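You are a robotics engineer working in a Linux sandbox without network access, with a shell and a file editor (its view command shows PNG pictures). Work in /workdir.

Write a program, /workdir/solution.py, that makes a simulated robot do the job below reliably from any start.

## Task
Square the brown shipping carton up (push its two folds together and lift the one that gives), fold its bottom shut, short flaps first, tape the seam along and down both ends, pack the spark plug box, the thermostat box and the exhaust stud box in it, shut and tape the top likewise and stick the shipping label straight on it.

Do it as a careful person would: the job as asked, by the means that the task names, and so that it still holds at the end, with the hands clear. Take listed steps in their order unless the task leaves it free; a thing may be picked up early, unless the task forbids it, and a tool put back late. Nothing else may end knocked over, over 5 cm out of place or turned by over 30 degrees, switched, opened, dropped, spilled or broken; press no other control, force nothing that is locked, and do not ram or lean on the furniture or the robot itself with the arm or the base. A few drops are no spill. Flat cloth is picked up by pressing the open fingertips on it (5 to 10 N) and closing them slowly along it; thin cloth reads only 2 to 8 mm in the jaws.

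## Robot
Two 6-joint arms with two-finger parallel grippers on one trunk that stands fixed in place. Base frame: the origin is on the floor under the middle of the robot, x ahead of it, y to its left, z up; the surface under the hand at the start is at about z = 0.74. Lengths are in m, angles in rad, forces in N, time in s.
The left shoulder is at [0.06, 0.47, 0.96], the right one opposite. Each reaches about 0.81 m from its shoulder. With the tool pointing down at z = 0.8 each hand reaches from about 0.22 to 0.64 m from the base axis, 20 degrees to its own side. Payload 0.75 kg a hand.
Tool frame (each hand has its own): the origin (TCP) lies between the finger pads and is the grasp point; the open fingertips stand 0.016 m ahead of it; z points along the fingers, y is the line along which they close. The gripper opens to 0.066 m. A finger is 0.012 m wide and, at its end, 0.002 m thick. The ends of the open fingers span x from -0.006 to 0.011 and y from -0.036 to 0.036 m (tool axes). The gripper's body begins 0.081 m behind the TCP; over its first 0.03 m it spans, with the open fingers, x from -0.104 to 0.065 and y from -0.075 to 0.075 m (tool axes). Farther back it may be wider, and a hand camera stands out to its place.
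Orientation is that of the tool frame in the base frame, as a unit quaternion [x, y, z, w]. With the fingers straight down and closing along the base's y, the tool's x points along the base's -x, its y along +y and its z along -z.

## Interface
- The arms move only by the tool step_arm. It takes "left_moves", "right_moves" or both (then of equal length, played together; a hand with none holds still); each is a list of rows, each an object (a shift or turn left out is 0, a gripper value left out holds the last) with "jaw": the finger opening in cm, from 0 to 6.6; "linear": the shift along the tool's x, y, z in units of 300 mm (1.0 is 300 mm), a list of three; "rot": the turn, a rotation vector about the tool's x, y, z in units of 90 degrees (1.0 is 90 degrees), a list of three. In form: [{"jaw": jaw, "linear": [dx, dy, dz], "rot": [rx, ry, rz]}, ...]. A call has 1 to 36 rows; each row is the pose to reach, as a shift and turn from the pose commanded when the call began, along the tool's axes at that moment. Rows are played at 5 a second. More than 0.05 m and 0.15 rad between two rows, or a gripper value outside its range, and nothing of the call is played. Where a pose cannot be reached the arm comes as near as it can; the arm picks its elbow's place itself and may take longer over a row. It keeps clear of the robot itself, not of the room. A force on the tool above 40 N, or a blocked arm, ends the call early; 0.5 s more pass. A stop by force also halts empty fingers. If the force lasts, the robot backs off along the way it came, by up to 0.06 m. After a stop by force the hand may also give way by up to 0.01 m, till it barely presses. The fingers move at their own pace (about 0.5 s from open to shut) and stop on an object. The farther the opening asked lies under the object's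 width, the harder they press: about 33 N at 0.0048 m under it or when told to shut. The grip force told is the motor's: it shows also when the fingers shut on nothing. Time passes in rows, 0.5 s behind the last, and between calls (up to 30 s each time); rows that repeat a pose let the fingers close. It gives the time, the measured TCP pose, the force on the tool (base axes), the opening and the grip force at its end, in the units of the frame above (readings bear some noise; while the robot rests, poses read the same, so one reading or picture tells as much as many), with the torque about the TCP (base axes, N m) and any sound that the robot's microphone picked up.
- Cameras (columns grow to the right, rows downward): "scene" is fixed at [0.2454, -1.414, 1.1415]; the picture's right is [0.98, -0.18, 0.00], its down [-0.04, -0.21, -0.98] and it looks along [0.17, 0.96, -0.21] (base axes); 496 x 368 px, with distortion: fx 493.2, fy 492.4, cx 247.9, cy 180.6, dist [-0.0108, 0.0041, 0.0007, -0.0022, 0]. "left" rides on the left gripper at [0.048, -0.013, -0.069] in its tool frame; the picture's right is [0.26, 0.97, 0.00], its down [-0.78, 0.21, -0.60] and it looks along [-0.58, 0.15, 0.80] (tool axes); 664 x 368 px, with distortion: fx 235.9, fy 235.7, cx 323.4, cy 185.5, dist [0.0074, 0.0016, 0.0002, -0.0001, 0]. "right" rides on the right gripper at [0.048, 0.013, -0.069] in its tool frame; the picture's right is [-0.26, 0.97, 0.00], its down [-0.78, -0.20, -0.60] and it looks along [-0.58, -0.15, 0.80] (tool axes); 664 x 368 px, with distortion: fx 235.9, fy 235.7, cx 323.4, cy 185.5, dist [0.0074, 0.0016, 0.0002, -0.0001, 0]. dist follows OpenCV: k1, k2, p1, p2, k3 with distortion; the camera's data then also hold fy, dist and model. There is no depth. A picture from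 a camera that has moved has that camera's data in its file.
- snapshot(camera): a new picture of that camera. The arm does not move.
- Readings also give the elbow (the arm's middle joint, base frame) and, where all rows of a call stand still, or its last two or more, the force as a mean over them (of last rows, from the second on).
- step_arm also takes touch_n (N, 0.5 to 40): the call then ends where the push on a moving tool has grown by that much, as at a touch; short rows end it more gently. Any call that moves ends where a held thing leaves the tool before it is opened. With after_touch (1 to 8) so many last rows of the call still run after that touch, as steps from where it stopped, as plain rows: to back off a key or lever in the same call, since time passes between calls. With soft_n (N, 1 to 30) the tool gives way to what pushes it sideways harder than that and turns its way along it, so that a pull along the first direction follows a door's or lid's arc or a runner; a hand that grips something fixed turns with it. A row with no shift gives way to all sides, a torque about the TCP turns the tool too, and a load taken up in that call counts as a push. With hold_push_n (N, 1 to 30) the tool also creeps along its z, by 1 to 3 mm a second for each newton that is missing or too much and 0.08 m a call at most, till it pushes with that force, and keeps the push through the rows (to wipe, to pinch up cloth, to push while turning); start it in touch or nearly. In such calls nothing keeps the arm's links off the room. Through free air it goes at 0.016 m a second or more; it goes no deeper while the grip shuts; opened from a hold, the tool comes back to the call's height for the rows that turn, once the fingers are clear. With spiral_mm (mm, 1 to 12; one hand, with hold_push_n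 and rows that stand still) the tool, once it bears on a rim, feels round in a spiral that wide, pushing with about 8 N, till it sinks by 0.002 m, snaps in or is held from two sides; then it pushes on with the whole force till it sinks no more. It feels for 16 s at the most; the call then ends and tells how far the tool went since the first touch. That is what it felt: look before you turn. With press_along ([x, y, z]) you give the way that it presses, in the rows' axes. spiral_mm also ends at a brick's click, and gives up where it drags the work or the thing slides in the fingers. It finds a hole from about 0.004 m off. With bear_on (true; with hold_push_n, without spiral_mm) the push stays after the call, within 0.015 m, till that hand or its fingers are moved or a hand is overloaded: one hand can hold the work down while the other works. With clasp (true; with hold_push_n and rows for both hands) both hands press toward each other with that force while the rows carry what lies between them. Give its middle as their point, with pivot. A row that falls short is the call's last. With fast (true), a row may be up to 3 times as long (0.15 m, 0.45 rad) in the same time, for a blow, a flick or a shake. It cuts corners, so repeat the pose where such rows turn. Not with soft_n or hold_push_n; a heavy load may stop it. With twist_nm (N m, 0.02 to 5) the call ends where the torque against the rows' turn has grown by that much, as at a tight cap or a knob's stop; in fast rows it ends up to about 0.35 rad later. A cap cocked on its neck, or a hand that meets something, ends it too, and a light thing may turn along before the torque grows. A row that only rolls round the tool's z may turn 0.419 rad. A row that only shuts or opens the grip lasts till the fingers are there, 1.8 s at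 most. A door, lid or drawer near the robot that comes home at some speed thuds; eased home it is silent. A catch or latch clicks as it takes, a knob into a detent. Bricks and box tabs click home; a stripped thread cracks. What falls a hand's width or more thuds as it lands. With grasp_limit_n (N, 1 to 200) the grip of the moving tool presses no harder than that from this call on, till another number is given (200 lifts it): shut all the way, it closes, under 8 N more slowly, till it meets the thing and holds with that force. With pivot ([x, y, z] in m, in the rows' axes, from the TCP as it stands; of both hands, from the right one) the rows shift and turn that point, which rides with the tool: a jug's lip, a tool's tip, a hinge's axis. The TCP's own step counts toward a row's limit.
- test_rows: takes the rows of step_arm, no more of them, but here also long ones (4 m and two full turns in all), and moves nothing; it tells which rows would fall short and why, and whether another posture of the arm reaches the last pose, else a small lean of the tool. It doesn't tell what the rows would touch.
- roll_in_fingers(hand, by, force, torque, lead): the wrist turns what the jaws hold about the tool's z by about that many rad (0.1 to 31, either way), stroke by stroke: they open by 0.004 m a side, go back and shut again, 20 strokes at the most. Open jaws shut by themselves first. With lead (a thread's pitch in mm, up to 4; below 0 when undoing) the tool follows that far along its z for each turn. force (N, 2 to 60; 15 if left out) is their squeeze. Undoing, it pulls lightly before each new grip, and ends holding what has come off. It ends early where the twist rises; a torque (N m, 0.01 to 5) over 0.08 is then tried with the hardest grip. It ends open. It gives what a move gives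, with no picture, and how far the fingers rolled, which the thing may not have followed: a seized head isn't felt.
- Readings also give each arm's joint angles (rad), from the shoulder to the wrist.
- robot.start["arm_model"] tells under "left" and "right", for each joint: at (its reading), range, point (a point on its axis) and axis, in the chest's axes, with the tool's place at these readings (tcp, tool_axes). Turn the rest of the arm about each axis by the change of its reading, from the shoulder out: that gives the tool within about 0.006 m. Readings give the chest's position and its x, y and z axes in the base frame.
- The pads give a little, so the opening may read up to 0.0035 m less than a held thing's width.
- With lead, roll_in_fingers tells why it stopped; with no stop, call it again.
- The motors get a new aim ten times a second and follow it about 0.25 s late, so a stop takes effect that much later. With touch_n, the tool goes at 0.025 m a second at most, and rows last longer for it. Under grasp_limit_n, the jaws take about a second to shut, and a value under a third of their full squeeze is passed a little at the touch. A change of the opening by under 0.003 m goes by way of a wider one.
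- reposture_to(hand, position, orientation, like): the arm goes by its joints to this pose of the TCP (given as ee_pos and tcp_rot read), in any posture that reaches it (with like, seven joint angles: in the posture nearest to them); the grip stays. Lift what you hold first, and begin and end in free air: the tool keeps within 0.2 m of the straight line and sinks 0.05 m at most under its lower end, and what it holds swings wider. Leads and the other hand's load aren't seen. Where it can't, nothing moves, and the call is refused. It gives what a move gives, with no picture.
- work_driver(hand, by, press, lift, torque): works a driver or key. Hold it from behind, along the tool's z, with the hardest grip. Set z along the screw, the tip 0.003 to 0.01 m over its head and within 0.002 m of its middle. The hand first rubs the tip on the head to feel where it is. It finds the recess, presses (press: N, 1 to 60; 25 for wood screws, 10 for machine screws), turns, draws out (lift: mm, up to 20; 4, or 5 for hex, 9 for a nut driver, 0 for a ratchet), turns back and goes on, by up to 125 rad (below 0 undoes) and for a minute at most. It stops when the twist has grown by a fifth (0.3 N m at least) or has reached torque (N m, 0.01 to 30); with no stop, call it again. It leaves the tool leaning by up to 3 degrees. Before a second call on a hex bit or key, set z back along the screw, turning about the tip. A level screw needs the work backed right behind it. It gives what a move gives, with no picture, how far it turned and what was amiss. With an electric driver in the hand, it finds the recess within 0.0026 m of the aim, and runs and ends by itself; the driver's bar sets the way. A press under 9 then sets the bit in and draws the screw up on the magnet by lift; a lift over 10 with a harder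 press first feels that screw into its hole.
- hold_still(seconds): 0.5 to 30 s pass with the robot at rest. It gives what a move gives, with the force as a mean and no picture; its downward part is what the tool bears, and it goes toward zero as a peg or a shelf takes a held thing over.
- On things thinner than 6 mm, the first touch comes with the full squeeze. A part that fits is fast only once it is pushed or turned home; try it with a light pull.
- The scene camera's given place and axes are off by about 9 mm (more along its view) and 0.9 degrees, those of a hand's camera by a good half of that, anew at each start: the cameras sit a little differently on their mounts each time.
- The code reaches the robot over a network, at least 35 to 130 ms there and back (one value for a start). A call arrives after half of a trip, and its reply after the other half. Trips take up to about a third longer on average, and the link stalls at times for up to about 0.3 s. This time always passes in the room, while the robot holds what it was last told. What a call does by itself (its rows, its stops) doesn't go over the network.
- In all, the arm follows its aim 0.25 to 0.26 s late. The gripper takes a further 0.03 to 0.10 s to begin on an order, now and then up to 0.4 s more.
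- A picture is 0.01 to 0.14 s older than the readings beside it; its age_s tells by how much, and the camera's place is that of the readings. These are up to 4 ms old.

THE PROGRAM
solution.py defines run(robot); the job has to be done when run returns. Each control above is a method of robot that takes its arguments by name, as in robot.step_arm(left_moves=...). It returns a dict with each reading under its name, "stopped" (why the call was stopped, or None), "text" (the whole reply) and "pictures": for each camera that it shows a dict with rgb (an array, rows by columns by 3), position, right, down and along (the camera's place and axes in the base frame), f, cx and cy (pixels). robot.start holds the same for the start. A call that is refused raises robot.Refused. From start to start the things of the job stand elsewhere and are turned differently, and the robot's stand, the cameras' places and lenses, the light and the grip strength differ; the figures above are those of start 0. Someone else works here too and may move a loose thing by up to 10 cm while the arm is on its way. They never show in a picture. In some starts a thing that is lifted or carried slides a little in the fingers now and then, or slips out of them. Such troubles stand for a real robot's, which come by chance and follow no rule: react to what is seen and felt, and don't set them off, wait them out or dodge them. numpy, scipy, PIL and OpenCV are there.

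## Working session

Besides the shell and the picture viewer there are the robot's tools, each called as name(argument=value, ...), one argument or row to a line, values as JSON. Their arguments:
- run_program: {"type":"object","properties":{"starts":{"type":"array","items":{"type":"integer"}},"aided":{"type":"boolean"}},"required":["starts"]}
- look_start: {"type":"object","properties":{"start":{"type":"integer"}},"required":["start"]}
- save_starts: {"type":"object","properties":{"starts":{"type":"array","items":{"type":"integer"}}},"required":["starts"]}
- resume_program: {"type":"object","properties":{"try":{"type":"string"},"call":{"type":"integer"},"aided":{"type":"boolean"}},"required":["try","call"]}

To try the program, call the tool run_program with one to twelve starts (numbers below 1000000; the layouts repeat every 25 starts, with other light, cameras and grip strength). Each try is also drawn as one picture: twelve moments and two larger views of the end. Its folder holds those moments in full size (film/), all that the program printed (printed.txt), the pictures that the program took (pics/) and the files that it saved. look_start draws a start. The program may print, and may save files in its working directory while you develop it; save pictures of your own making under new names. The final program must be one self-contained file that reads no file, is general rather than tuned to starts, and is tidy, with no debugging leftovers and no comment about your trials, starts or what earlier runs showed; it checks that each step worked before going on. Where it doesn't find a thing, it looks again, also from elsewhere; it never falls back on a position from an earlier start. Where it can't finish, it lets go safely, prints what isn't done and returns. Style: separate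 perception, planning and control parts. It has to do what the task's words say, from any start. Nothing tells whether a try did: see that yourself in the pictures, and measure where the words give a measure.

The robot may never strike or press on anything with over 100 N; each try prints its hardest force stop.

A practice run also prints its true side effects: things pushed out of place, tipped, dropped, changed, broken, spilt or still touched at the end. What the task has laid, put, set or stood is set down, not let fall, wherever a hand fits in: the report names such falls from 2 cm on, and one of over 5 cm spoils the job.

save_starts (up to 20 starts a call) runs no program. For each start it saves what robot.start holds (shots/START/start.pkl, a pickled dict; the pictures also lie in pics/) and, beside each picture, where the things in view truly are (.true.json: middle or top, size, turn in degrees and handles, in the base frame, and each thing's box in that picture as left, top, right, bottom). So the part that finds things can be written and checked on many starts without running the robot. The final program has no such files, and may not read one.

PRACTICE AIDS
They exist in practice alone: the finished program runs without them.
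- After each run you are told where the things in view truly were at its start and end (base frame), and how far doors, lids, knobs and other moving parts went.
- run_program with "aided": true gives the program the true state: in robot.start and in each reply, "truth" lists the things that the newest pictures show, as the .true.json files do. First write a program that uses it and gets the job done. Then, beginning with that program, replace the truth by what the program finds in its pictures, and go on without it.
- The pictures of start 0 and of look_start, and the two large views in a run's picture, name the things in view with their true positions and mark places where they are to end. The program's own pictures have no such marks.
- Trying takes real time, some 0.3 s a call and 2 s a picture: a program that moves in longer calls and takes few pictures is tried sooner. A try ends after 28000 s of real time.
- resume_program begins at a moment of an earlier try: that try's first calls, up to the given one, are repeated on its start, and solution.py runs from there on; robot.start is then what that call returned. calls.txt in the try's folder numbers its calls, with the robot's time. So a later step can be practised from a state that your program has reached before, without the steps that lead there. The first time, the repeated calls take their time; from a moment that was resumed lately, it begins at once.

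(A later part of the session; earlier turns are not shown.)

View /workdir/v/a.png

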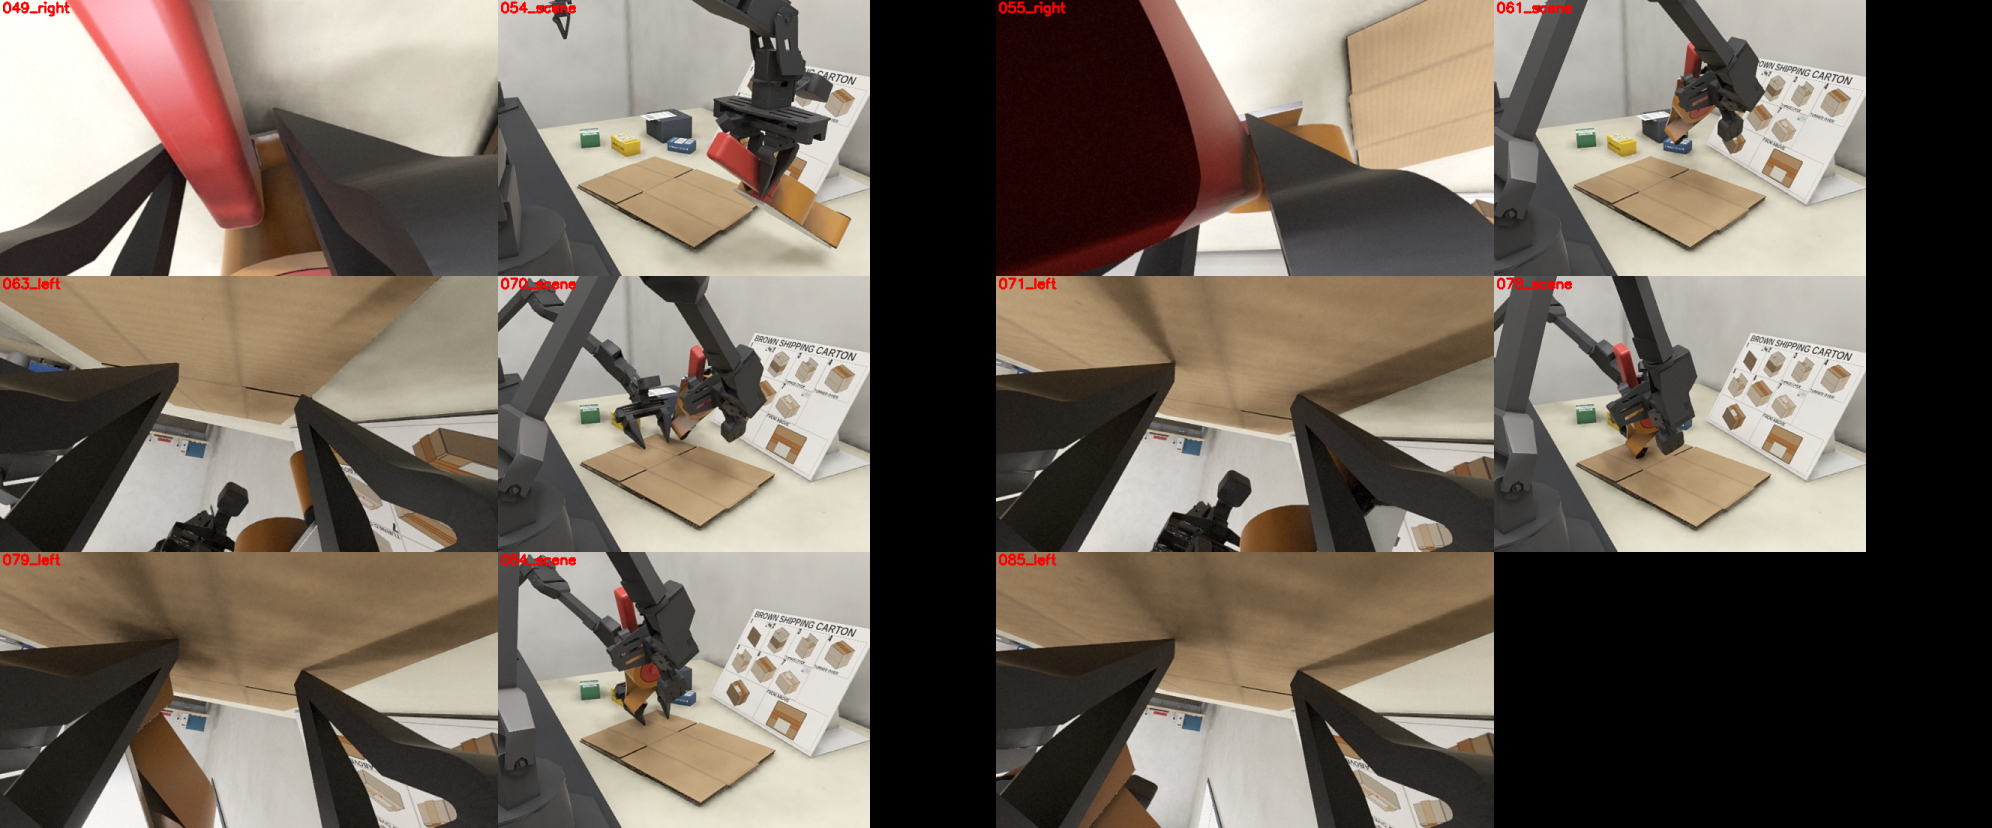

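```bash
cd /workdir && ls -la . src dev && wc -l src/*.py dev/*.py && cat mk.sh && cat src/a_head.py src/a_shape.py
```

```text
.:
total 108
drwxr-xr-x 10 agent agent  4096 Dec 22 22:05 .
drwxr-xr-x 22 root  root   4096 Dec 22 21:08 ..
drwxr-xr-x  2 agent agent  4096 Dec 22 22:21 __pycache__
drwxr-xr-x  2 agent agent  4096 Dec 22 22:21 dev
-rwxr-xr-x  1 agent agent   306 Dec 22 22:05 mk.sh
-rw-r--r--  1 agent agent   828 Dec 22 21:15 mont.py
drwxr-xr-x  2 agent agent  4096 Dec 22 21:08 pics
drwxr-xr-x 19 agent agent  4096 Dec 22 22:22 runs
drwxr-xr-x 27 agent agent  4096 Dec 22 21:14 shots
-rw-r--r--  1 agent agent   821 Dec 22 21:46 show.py
-rw-r--r--  1 agent agent 49306 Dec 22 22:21 solution.py
drwxr-xr-x  2 agent agent  4096 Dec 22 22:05 src
drwxr-xr-x  3 agent agent  4096 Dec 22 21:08 start0
-rw-r--r--  1 agent agent  1006 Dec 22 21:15 tab.py
drwxr-xr-x  2 agent agent  4096 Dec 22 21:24 v

dev:
total 96
drwxr-xr-x  2 agent agent 4096 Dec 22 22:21 .
drwxr-xr-x 10 agent agent 4096 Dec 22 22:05 ..
-rw-r--r--  1 agent agent 1588 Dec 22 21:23 an.py
-rw-r--r--  1 agent agent 3731 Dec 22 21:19 base0.py
-rw-r--r--  1 agent agent 1778 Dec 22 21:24 cal1.py
-rw-r--r--  1 agent agent 1200 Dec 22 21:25 cal2.py
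-rw-r--r--  1 agent agent 1940 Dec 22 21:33 col.py
-rw-r--r--  1 agent agent 1298 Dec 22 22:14 dry.py
-rw-r--r--  1 agent agent 1388 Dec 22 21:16 e1.py
-rw-r--r--  1 agent agent 1106 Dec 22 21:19 e2.py
-rw-r--r--  1 agent agent 1013 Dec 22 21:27 e3.py
-rw-r--r--  1 agent agent 4163 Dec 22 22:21 exp.py
-rw-r--r--  1 agent agent 2146 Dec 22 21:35 fing.py
-rw-r--r--  1 agent agent 3578 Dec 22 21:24 fit0.py
-rw-r--r--  1 agent agent 3444 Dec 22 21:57 harness.py
-rw-r--r--  1 agent agent 1155 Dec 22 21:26 ident.py
-rw-r--r--  1 agent agent  801 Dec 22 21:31 ident2.py
-rw-r--r--  1 agent agent 1700 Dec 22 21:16 kin.py
-rw-r--r--  1 agent agent 2528 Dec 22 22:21 lib.py
-rw-r--r--  1 agent agent 1126 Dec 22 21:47 t1.py
-rw-r--r--  1 agent agent 1139 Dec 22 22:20 t2.py
-rw-r--r--  1 agent agent  751 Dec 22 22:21 t3.py
-rw-r--r--  1 agent agent 1078 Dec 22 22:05 truth.py

src:
total 60
drwxr-xr-x  2 agent agent 4096 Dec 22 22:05 .
drwxr-xr-x 10 agent agent 4096 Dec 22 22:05 ..
-rw-r--r--  1 agent agent 3166 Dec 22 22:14 a_head.py
-rw-r--r--  1 agent agent 2060 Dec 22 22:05 a_shape.py
-rw-r--r--  1 agent agent 3095 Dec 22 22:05 b_kin.py
-rw-r--r--  1 agent agent 8045 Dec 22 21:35 c_view.py
-rw-r--r--  1 agent agent 7347 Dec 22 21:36 d_calib.py
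-rw-r--r--  1 agent agent 3699 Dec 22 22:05 e_things.py
-rw-r--r--  1 agent agent 3147 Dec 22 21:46 h_plan.py
-rw-r--r--  1 agent agent 8269 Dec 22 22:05 m_ctrl.py
-rw-r--r--  1 agent agent 1716 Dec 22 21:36 p_job.py
  119 src/a_head.py
   44 src/a_shape.py
   70 src/b_kin.py
  173 src/c_view.py
  137 src/d_calib.py
   74 src/e_things.py
   62 src/h_plan.py
  201 src/m_ctrl.py
   36 src/p_job.py
   21 dev/an.py
   71 dev/base0.py
   29 dev/cal1.py
   18 dev/cal2.py
   29 dev/col.py
   23 dev/dry.py
   20 dev/e1.py
   18 dev/e2.py
   17 dev/e3.py
   67 dev/exp.py
   35 dev/fing.py
   50 dev/fit0.py
   60 dev/harness.py
   22 dev/ident.py
   13 dev/ident2.py
   34 dev/kin.py
   41 dev/lib.py
   23 dev/t1.py
   17 dev/t2.py
   11 dev/t3.py
   16 dev/truth.py
 1551 total
#!/bin/bash
# usage: mk.sh "stage stage ..." [rundir checkpoint]
cd /workdir; cat src/*.py dev/harness.py dev/truth.py dev/exp.py > solution.py
echo "STAGES='$1'.split();RESUME=('$2','$3')" >> solution.py
python3 -m py_compile solution.py && [ -n "$2" ] && grep "CHECKPOINT $3\$" runs/$2/out.txt; date +%T
"""Erect, tape, pack, close and label a shipping carton with two arms.

Parts: geometry and kinematics, perception, planning, control, and the job's steps.
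Lengths are in metres and angles in radians, in the robot's base frame.
"""
import cv2
import numpy as np
from scipy.optimize import least_squares
from scipy.spatial.transform import Rotation

# =============================================================================
# Geometry
# =============================================================================

DEG = np.pi / 180
EX, EY, EZ = np.eye(3)
TABLE = 0.74

# The carton: inside length and width, board, the creases' distance from its middle, flaps.
LENGTH, WIDTH, BOARD = 0.22, 0.15, 0.0035
LONG_CREASE, SHORT_CREASE, FLAP, SLOT = 0.0507, 0.0468, 0.0763, 0.003


def vec(*values):
    return np.array(values, float)


def unit(v):
    v = np.asarray(v, float)
    return v / np.linalg.norm(v)


def wrap(angle, period=2 * np.pi):
    return (angle + period / 2) % period - period / 2


def rot_x(a):
    c, s = np.cos(a), np.sin(a)
    return np.array([[1, 0, 0], [0, c, -s], [0, s, c]])


def rot_y(a):
    c, s = np.cos(a), np.sin(a)
    return np.array([[c, 0, s], [0, 1, 0], [-s, 0, c]])


def rot_z(a):
    c, s = np.cos(a), np.sin(a)
    return np.array([[c, -s, 0], [s, c, 0], [0, 0, 1]])


def rot(vector):
    return cv2.Rodrigues(np.array(vector, float))[0]


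def rot_vector(matrix):
    return Rotation.from_matrix(matrix).as_rotvec()


def axes(z, x=None, y=None):
    """The frame with this z whose x (or y) is nearest to the one given."""
    z = unit(z)
    y = unit(np.cross(z, np.cross(y, z) if x is None else x))
    return np.column_stack([np.cross(y, z), y, z])


def heading(v):
    return np.arctan2(v[1], v[0])


def direction(azimuth, dip=0.0):
    return vec(np.cos(azimuth) * np.cos(dip), np.sin(azimuth) * np.cos(dip), -np.sin(dip))


class Pose:
    """A rigid placement; calling it maps local points to the outer frame."""

    def __init__(self, p=(0, 0, 0), R=None):
        self.p = np.array(p, float)
        self.R = np.eye(3) if R is None else R

    def __call__(self, points):
        return np.asarray(points, float) @ self.R.T + self.p

    def __matmul__(self, other):
        return Pose(self(other.p), self.R @ other.R)

    def __add__(self, shift):
        return Pose(self.p + shift, self.R)

    def __sub__(self, shift):
        return Pose(self.p - shift, self.R)

    def inverse(self):
        return Pose(-self.p @ self.R, self.R.T)

    def local(self, points):
        return (np.asarray(points, float) - self.p) @ self.R

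    def toward(self, other, share):
        turn = rot_vector(self.R.T @ other.R)
        return Pose(self.p + share * (other.p - self.p), self.R @ rot(share * turn))

    def gap(self, other):
        cosine = (np.trace(self.R.T @ other.R) - 1) / 2
        return np.linalg.norm(other.p - self.p), np.arccos(np.clip(cosine, -1, 1))

    @property
    def yaw(self):
        return heading(self.R[:, 0])


def on_table(x, y, yaw, height=0.0):
    return Pose((x, y, TABLE + height), rot_z(yaw))


class Failure(Exception):
    """A step of the job could not be done."""


CUBE = np.mgrid[0:2, 0:2, 0:2].reshape(3, -1).T - 0.5


class Block:
    """A cuboid: the pose of its middle and its size."""

    def __init__(self, pose, size):
        self.pose, self.size = pose, np.array(size, float)

    @property
    def corners(self):
        return self.pose(CUBE * self.size)

    def distance(self, points):
        out = np.abs(self.pose.local(points)) - self.size / 2
        return np.linalg.norm(np.maximum(out, 0), axis=-1) + np.minimum(out.max(-1), 0)


class Carton:
    """The carton about its middle: x along its length, z along the tube. Its walls 0 to 3 face -y, +x, +y and -x;
    skew is the angle between the first two, and flaps holds the folding angles at the +z end and at the -z end."""

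    def __init__(self, pose, skew=np.pi / 2, flaps=np.zeros((2, 4))):
        self.pose, self.skew, self.flaps = pose, skew, np.array(flaps, float)

    def wall(self, k):
        """The middle of a wall's inner face: x along it, y inward, z along the tube."""
        across = vec(np.cos(self.skew), np.sin(self.skew), 0)
        middle = (-across * WIDTH, EX * LENGTH, across * WIDTH, -EX * LENGTH)[k] / 2
        return self.pose @ Pose(middle, rot_z(k // 2 * np.pi + k % 2 * self.skew))

    def flap(self, k, end=0, angle=None):
        """The middle of a flap's crease: x along it, y out of the flap's inner face, z toward its edge."""
        angle = self.flaps[end, k] if angle is None else angle
        crease = Pose(EZ * (SHORT_CREASE if k % 2 else LONG_CREASE), rot_x(-angle))
        return self.wall(k) @ Pose(R=rot_y(np.pi * end)) @ crease

    def panels(self):
        """The four walls, then the flaps of both ends, as Blocks."""
        spans, heights = (LENGTH, WIDTH) * 2, (2 * LONG_CREASE, 2 * SHORT_CREASE) * 2
        walls = [Block(self.wall(k) @ Pose(-EY * BOARD / 2), (spans[k], BOARD, heights[k])) for k in range(4)]
        return walls + [Block(self.flap(k, end) @ Pose((0, -BOARD / 2, FLAP / 2)), (spans[k] - 2 * SLOT, BOARD, FLAP))
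                        for end in (0, 1) for k in range(4)]
```

```bash
cd /workdir && cat src/b_kin.py src/m_ctrl.py src/h_plan.py src/p_job.py
```

```text
# =============================================================================
# Kinematics
# =============================================================================

UPPER_ARM, FOREARM, HAND = vec(0.0596, 0, 0.3), 0.3, 0.2
JOINT_MARGIN = 0.13
FINGERTIP = vec(0.003, 0, 0.016)
JAW_OPEN = 0.066
CAMERA_MOUNT = {"left": Pose((0.048, -0.013, -0.0695), rot((-0.5439, -0.418, 1.264))),
                "right": Pose((0.048, 0.013, -0.0703), rot((-0.448, -0.5821, 1.7595)))}


def six(values):
    """The robot lists seven joints, of which the third is fixed."""
    return np.delete(np.array(values, float), 2, axis=0)


class Chain:
    """One arm's geometry, with the errors of its joint readings and of its camera's mount."""

    def __init__(self, name, start):
        model = start["arm_model"][name]
        self.name = name
        self.side = 1.0 if name == "left" else -1.0
        self.mirror = np.diag([1.0, -self.side, 1.0])
        self.shoulder = np.round(np.add(model["point"][1], start["chest position"]), 3)
        self.low, self.high = (six(model["range"]) + [JOINT_MARGIN, -JOINT_MARGIN]).T
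        self.errors = np.zeros(12)
        self.white = None
        self.finger_mask = None

    def links(self, q):
        """Elbow, wrist and tool pose at these joint angles."""
        R = rot_z(q[0]) @ rot_y(q[1])
        elbow = R @ UPPER_ARM
        R = R @ rot_y(q[2] - np.pi / 2)
        wrist = elbow + R[:, 0] * FOREARM
        R = R @ rot_x(q[3]) @ rot_y(q[4]) @ rot_x(q[5]) @ rot_y(np.pi / 2)
        m, s = self.mirror, self.shoulder
        return m @ elbow + s, m @ wrist + s, Pose(m @ (wrist + R[:, 2] * HAND) + s, m @ R @ m)

    def tool(self, q):
        return self.links(q)[2]

    def solve(self, pose, bend=1):
        """Joint angles for a tool pose with the wrist bent this way (1 or -1), or None."""
        R = self.mirror @ pose.R @ self.mirror
        w = self.mirror @ (pose.p - self.shoulder) - R[:, 2] * HAND
        out, upper = np.hypot(w[0], w[1]), np.linalg.norm(UPPER_ARM)
        span = np.hypot(out, w[2])
        if not 0.1 < span < upper + FOREARM - 0.004:
            return None
        rise = np.arctan2(w[2], out) + np.arccos((upper**2 + span**2 - FOREARM**2) / (2 * upper * span))
        dip = np.arctan2(upper * np.sin(rise) - w[2], out - upper * np.cos(rise))
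        lean = np.arctan2(UPPER_ARM[2], UPPER_ARM[0]) - rise
        W = (rot_z(heading(w)) @ rot_y(dip)).T @ R @ rot_y(-np.pi / 2)
        q = vec(heading(w), lean, dip + np.pi / 2 - lean, np.arctan2(bend * W[1, 0], -bend * W[2, 0]),
                bend * np.arccos(np.clip(W[0, 0], -1, 1)), np.arctan2(bend * W[0, 1], bend * W[0, 2]))
        return q if (q > self.low).all() and (q < self.high).all() else None

    def mount(self, errors=None):
        e = self.errors if errors is None else errors
        nominal = CAMERA_MOUNT[self.name]
        return Pose(nominal.p + e[6:9], rot(e[9:]) @ nominal.R)

    def camera(self, reading, errors=None):
        e = self.errors if errors is None else errors
        return self.tool(reading + e[:6]) @ self.mount(e)


# =============================================================================
# Control
# =============================================================================

ROW_TIME, ROWS_A_CALL = 0.2, 36
FAST, BRISK, SLOW, CREEP = 0.2, 0.12, 0.06, 0.025
TURN_RADIUS = 0.3


class Blocked(Failure):
    """A move was stopped or fell short."""


class Arm:
    """One arm's aim and the command that leads its soft, sticking joints there."""

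    def __init__(self, name, start):
        self.name = name
        self.chain = Chain(name, start)
        self.read(start)
        self.jaw = JAW_OPEN
        self.lead = np.array([[-2.5, -50, -7, -3, -3.5, -2], [2.5, 11, 7, 3, 3.5, 2]]) * 1e-3
        self.aim_where_it_is()

    def read(self, reply):
        self.reading = six(reply[self.name + "_joint angles"])
        self.read_pose = Pose(reply[self.name + "_ee_pos"], Rotation.from_quat(reply[self.name + "_tcp_rot"]).as_matrix())
        self.force = np.array(reply[self.name + "_wrist_force"])
        self.opening = reply[self.name + "_gripper_width"]

    def aim_where_it_is(self):
        self.sent = self.queued = self.read_pose
        self.goal = self.reading.copy()
        self.sense = np.zeros(6)

    @property
    def pose(self):
        return self.chain.tool(self.reading + self.chain.errors[:6])

    @property
    def joints(self):
        return self.goal + self.chain.errors[:6]

    @property
    def aim(self):
        return self.chain.tool(self.joints)

    def _lead_scale(self):
        """Lifting the shoulder takes the more lead the farther out the wrist is."""
        scale = np.ones((2, 6))
        scale[0, 1] = np.hypot(*(self.chain.links(self.goal)[1] - self.chain.shoulder)[:2])
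        return scale

    def command(self, joints):
        """Take these joint angles as the aim; gives the pose to command for them."""
        goal = joints - self.chain.errors[:6]
        self.sense = np.clip(self.sense + (goal - self.goal) / 0.0012, -1, 1)
        self.goal = goal
        back, forth = self.lead * self._lead_scale()
        return self.chain.tool(goal + back + (forth - back) * (self.sense + 1) / 2)

    def learn(self, gain):
        """After a move in free air, adapt the leads to how far the joints have stayed behind."""
        behind, scale = np.clip(self.goal - self.reading, -0.03, 0.03), self._lead_scale()
        for j in np.flatnonzero(np.abs(self.sense) > 0.9):
            way = int(self.sense[j] > 0)
            self.lead[way, j] += gain * behind[j] / scale[way, j]
            if j > 2:
                self.lead[1 - way, j] += 0.7 * gain * behind[j]

    def track(self, path):
        """A path as a function from its share to joint angles. It is a Pose to reach in a straight line,
        a list of them, a function from the share to a Pose, or a Swing."""
        start, first = self.aim, self.joints
        if isinstance(path, Swing):
            last = self.reach(path.pose, path.bend)
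            return lambda share: first + share * (last - first)
        if isinstance(path, (Pose, list)):
            path = polyline([start] + (path if isinstance(path, list) else [path]))
        return lambda share: self.reach(path(share), np.sign(first[4]))

    def reach(self, pose, bend):
        joints = self.chain.solve(pose, bend)
        if joints is None:
            raise Failure(f"the {self.name} arm cannot reach {np.round(pose.p, 3)}")
        return joints


class Swing:
    """A pose to be reached by turning all joints evenly."""

    def __init__(self, pose, bend=1):
        self.pose, self.bend = pose, bend


def stride(a, b):
    shift, turn = a.gap(b)
    return max(shift, turn * TURN_RADIUS)


def polyline(poses):
    marks = np.cumsum([0] + [stride(a, b) + 1e-9 for a, b in zip(poses, poses[1:])])

    def path(share):
        at = np.interp(share * marks[-1], marks, np.arange(len(poses)))
        k = min(int(at), len(poses) - 2)
        return poses[k].toward(poses[k + 1], at - k)
    return path


class Controller:
    """Plays paths of true tool poses on the robot and takes its pictures."""

    def __init__(self, robot):
        self.robot = robot
        self.left, self.right = self.arms = [Arm(name, robot.start) for name in ("left", "right")]
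        self.rows = []

    def _read(self, reply):
        for arm in self.arms:
            arm.read(reply)

    def look(self, arm):
        self.play()
        return View(self.robot.snapshot(camera=arm.name)["pictures"][arm.name], arm.chain, arm.reading)

    def queue(self, paths, speed=BRISK, jaws=None):
        """Add rows for paths that run together, {arm: path}, easing in and out."""
        tracks = {arm: arm.track(path) for arm, path in paths.items()}
        shares = np.linspace(0, 1, 49)
        steps = np.full(48, 1e-9)
        for arm, track in tracks.items():
            joints = np.array([track(share) for share in shares])
            if np.abs(np.diff(np.vstack([arm.joints, joints]), axis=0)).max() > 0.7:
                raise Failure(f"the {arm.name} wrist would have to flip")
            poses = [arm.chain.tool(q) for q in joints]
            steps = np.max([steps, [stride(a, b) for a, b in zip(poses, poses[1:])],
                            0.15 * np.abs(np.diff(joints, axis=0)).max(1)], 0)
        marks = np.concatenate([[0], np.cumsum(steps)])
        count = int(np.ceil(marks[-1] / (speed * ROW_TIME))) + (2 if marks[-1] > 0.012 else 0)
        pace = np.minimum(1, np.minimum(np.arange(1, count + 1) / 2, np.arange(count, 0, -1) ** 1.5 / 6))
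        for arm, jaw in (jaws or {}).items():
            arm.jaw = jaw
        for share in np.interp(np.cumsum(pace) / pace.sum() * marks[-1], marks, shares):
            self._add_row({arm: arm.command(track(share)) for arm, track in tracks.items()})

    def _add_row(self, commands):
        gaps = [arm.queued.gap(pose) for arm, pose in commands.items()]
        parts = 1 + int(max([max(shift / 0.049, turn / 0.148) for shift, turn in gaps], default=0))
        for k in range(parts, 0, -1):
            for arm, pose in commands.items():
                arm.queued = arm.queued.toward(pose, 1 / k)
            self.rows.append([(arm.queued, arm.jaw) for arm in self.arms])

    def play(self, **options):
        """Play the queued rows."""
        rows, self.rows = self.rows, []
        while rows:
            call, rows = rows[:ROWS_A_CALL], rows[ROWS_A_CALL:]
            moves = {}
            for arm, column in zip(self.arms, zip(*call)):
                steps = [(arm.sent.inverse() @ pose, jaw) for pose, jaw in column]
                moves[arm.name + "_moves"] = [{"jaw": round(100 * jaw, 3), "linear": (step.p / 0.3).tolist(),
                                               "rot": (rot_vector(step.R) / (90 * DEG)).tolist()} for step, jaw in steps]
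            reply = self.robot.step_arm(**moves, **options)
            self._read(reply)
            for arm, (pose, _) in zip(self.arms, call[-1]):
                arm.sent = pose
            trouble = reply["stopped"] or next((reply[key] for key in reply if "out of reach" in key), None)
            if trouble:
                for arm in self.arms:
                    arm.aim_where_it_is()
                raise Blocked(trouble)

    def move(self, paths, speed=BRISK, jaws=None, **options):
        self.queue(paths, speed, jaws)
        self.play(**options)

    def travel(self, paths, speed=FAST, jaws=None, within=None):
        """A move through free air; with a tolerance, it is corrected until the tools are within it."""
        self.move(paths, speed, jaws)
        for _ in range(3):
            for arm in paths:
                arm.learn(0.8 if within else 0.4)
            paths = [arm for arm in paths if within and arm.pose.gap(arm.aim)[0] > within]
            if not paths:
                break
            for arm in paths:
                behind = arm.goal - arm.reading
                arm.sense = np.where(np.abs(behind) > 0.002, np.sign(behind), arm.sense)
            self._add_row({arm: arm.command(arm.joints) for arm in paths})
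            self.play()

    def grip(self, jaws, **options):
        for arm, jaw in jaws.items():
            arm.jaw = jaw
        self._add_row({})
        self._add_row({})
        self.play(**options)


# =============================================================================
# Planning
# =============================================================================

def pointing(azimuth, dip, roll=0.0):
    """Tool axes with z along azimuth and dip; at roll 0 the camera is on the lower or near side."""
    return rot_z(azimuth) @ rot_y(np.pi / 2 + dip) @ rot_z(roll)


def tips_at(point, R):
    """The tool pose that has the middle between the fingertips at a point."""
    return Pose(point - R @ FINGERTIP, R)


def rest_pose(chain):
    return Pose(chain.shoulder + vec(0.27, -0.04 * chain.side, 0.1), pointing(-0.2 * chain.side, 85 * DEG))


def viewpoint(chain, target, distance, R):
    """The tool pose with these axes from which the camera sees the target just past the fingertips."""
    sight = R @ unit((-0.3, 0.1 * chain.side, 0.95))
    return Pose(target - distance * sight - R @ CAMERA_MOUNT[chain.name].p, R)


def calibration_poses(chain, target, count):
    """Reachable views of the target whose joint angles differ as much as they can, in a short order."""
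    toward = heading(target - chain.shoulder)
    options = []
    for turn in (-0.6, -0.3, 0, 0.3, 0.6):
        for dip in vec(55, 70, 85, 100, 115) * DEG:
            for roll in (-2.4, -1.6, -0.8, 0, 0.8, 1.6, 2.4):
                for distance in (0.27, 0.37):
                    pose = viewpoint(chain, target, distance, pointing(toward + turn, dip, roll))
                    q = chain.solve(pose)
                    steep = (pose @ chain.mount()).p[2] - target[2] > 0.7 * distance
                    if (q is not None and steep and 0.4 < q[4] < 1.9 and abs(q[3]) < 1.2 and q[2] > 0.6
                            and pose.p[2] > TABLE + 0.17 and 0.25 < pose.p[0] < 0.5):
                        options.append((q * vec(2, 2, 2, 1.5, 1.5, 0.6), pose))
    chosen = options[:1]
    while options and len(chosen) < count:
        chosen.append(max(options, key=lambda o: min(np.linalg.norm(o[0] - c[0]) for c in chosen)))
    return [pose for _, pose in sorted(chosen, key=lambda o: o[0][5])]


def hand_spheres(jaw):
    """Spheres (x, y, z, radius) that cover the hand, in the tool frame."""
    fingers = [(0.004, side * (jaw / 2 + out), z, radius) for side in (-1, 1) for out, z, radius in
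               ((0.001, 0.011, 0.005), (0.003, 0.001, 0.008), (0.007, -0.014, 0.013), (0.012, -0.035, 0.019),
                (0.014, -0.06, 0.025))]
    rail = [(0, y, -0.103, 0.023) for y in (-0.056, -0.028, 0, 0.028, 0.056)]
    cameras = [(0.05, y, -0.077, 0.016) for y in (-0.012, 0.012)] + [(-0.055, 0, -0.145, 0.02), (-0.09, 0, -0.13, 0.03)]
    return np.array(fingers + rail + cameras + [(0, 0, z, 0.036) for z in (-0.13, -0.165, -0.2)])


def arm_spheres(chain, joints, jaw):
    """Centres and radii of spheres that cover the hand and the arm's two long links."""
    elbow, wrist, tool = chain.links(joints)
    hand = hand_spheres(jaw)
    links = np.vstack([np.linspace(wrist, elbow, 9)[1:], np.linspace(elbow, chain.shoulder, 9)[1:5]])
    return np.vstack([tool(hand[:, :3]), links]), np.concatenate([hand[:, 3], np.full(len(links), 0.03)])


# =============================================================================
# The job
# =============================================================================

class Job:
    def __init__(self, robot):
        self.control = Controller(robot)
        self.left, self.right = self.arms = self.control.arms
        self.calibration = Calibration([arm.chain for arm in self.arms])
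        self.survey = []

    def rest(self, *arms):
        self.control.travel({arm: Swing(rest_pose(arm.chain)) for arm in arms})

    def calibrate(self):
        control, calibration = self.control, self.calibration
        for y in (0.45, 0.2):
            control.travel({arm: Swing(Pose((0.36, (y - 0.07 * arm.chain.side) * arm.chain.side, 1.07), pointing(0, 100 * DEG)))
                            for arm in self.arms})
            self.survey += [control.look(arm) for arm in self.arms]
        place = find_flat_carton(self.survey[1::2])
        if place is None:
            raise Failure("the flat carton is nowhere to be seen")
        calibration.places.append(place)
        for arm, other in (self.arms, self.arms[::-1]):
            views = []
            for pose in calibration_poses(arm.chain, calibration.carton.p + 0.03 * arm.chain.side * EY, 6):
                control.travel({arm: Swing(pose), other: Swing(rest_pose(other.chain))})
                views.append(control.look(arm))
                calibration.add(views[-1])
            calibration.fingers.append(match_fingers(views))
            self.survey += views
        fits = calibration.solve()
        note("calibration", fits, calibration.places, *[np.r_[a.chain.errors[:6] / DEG, a.chain.errors[6:] * 1e3].round(1) for a in self.arms])
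```

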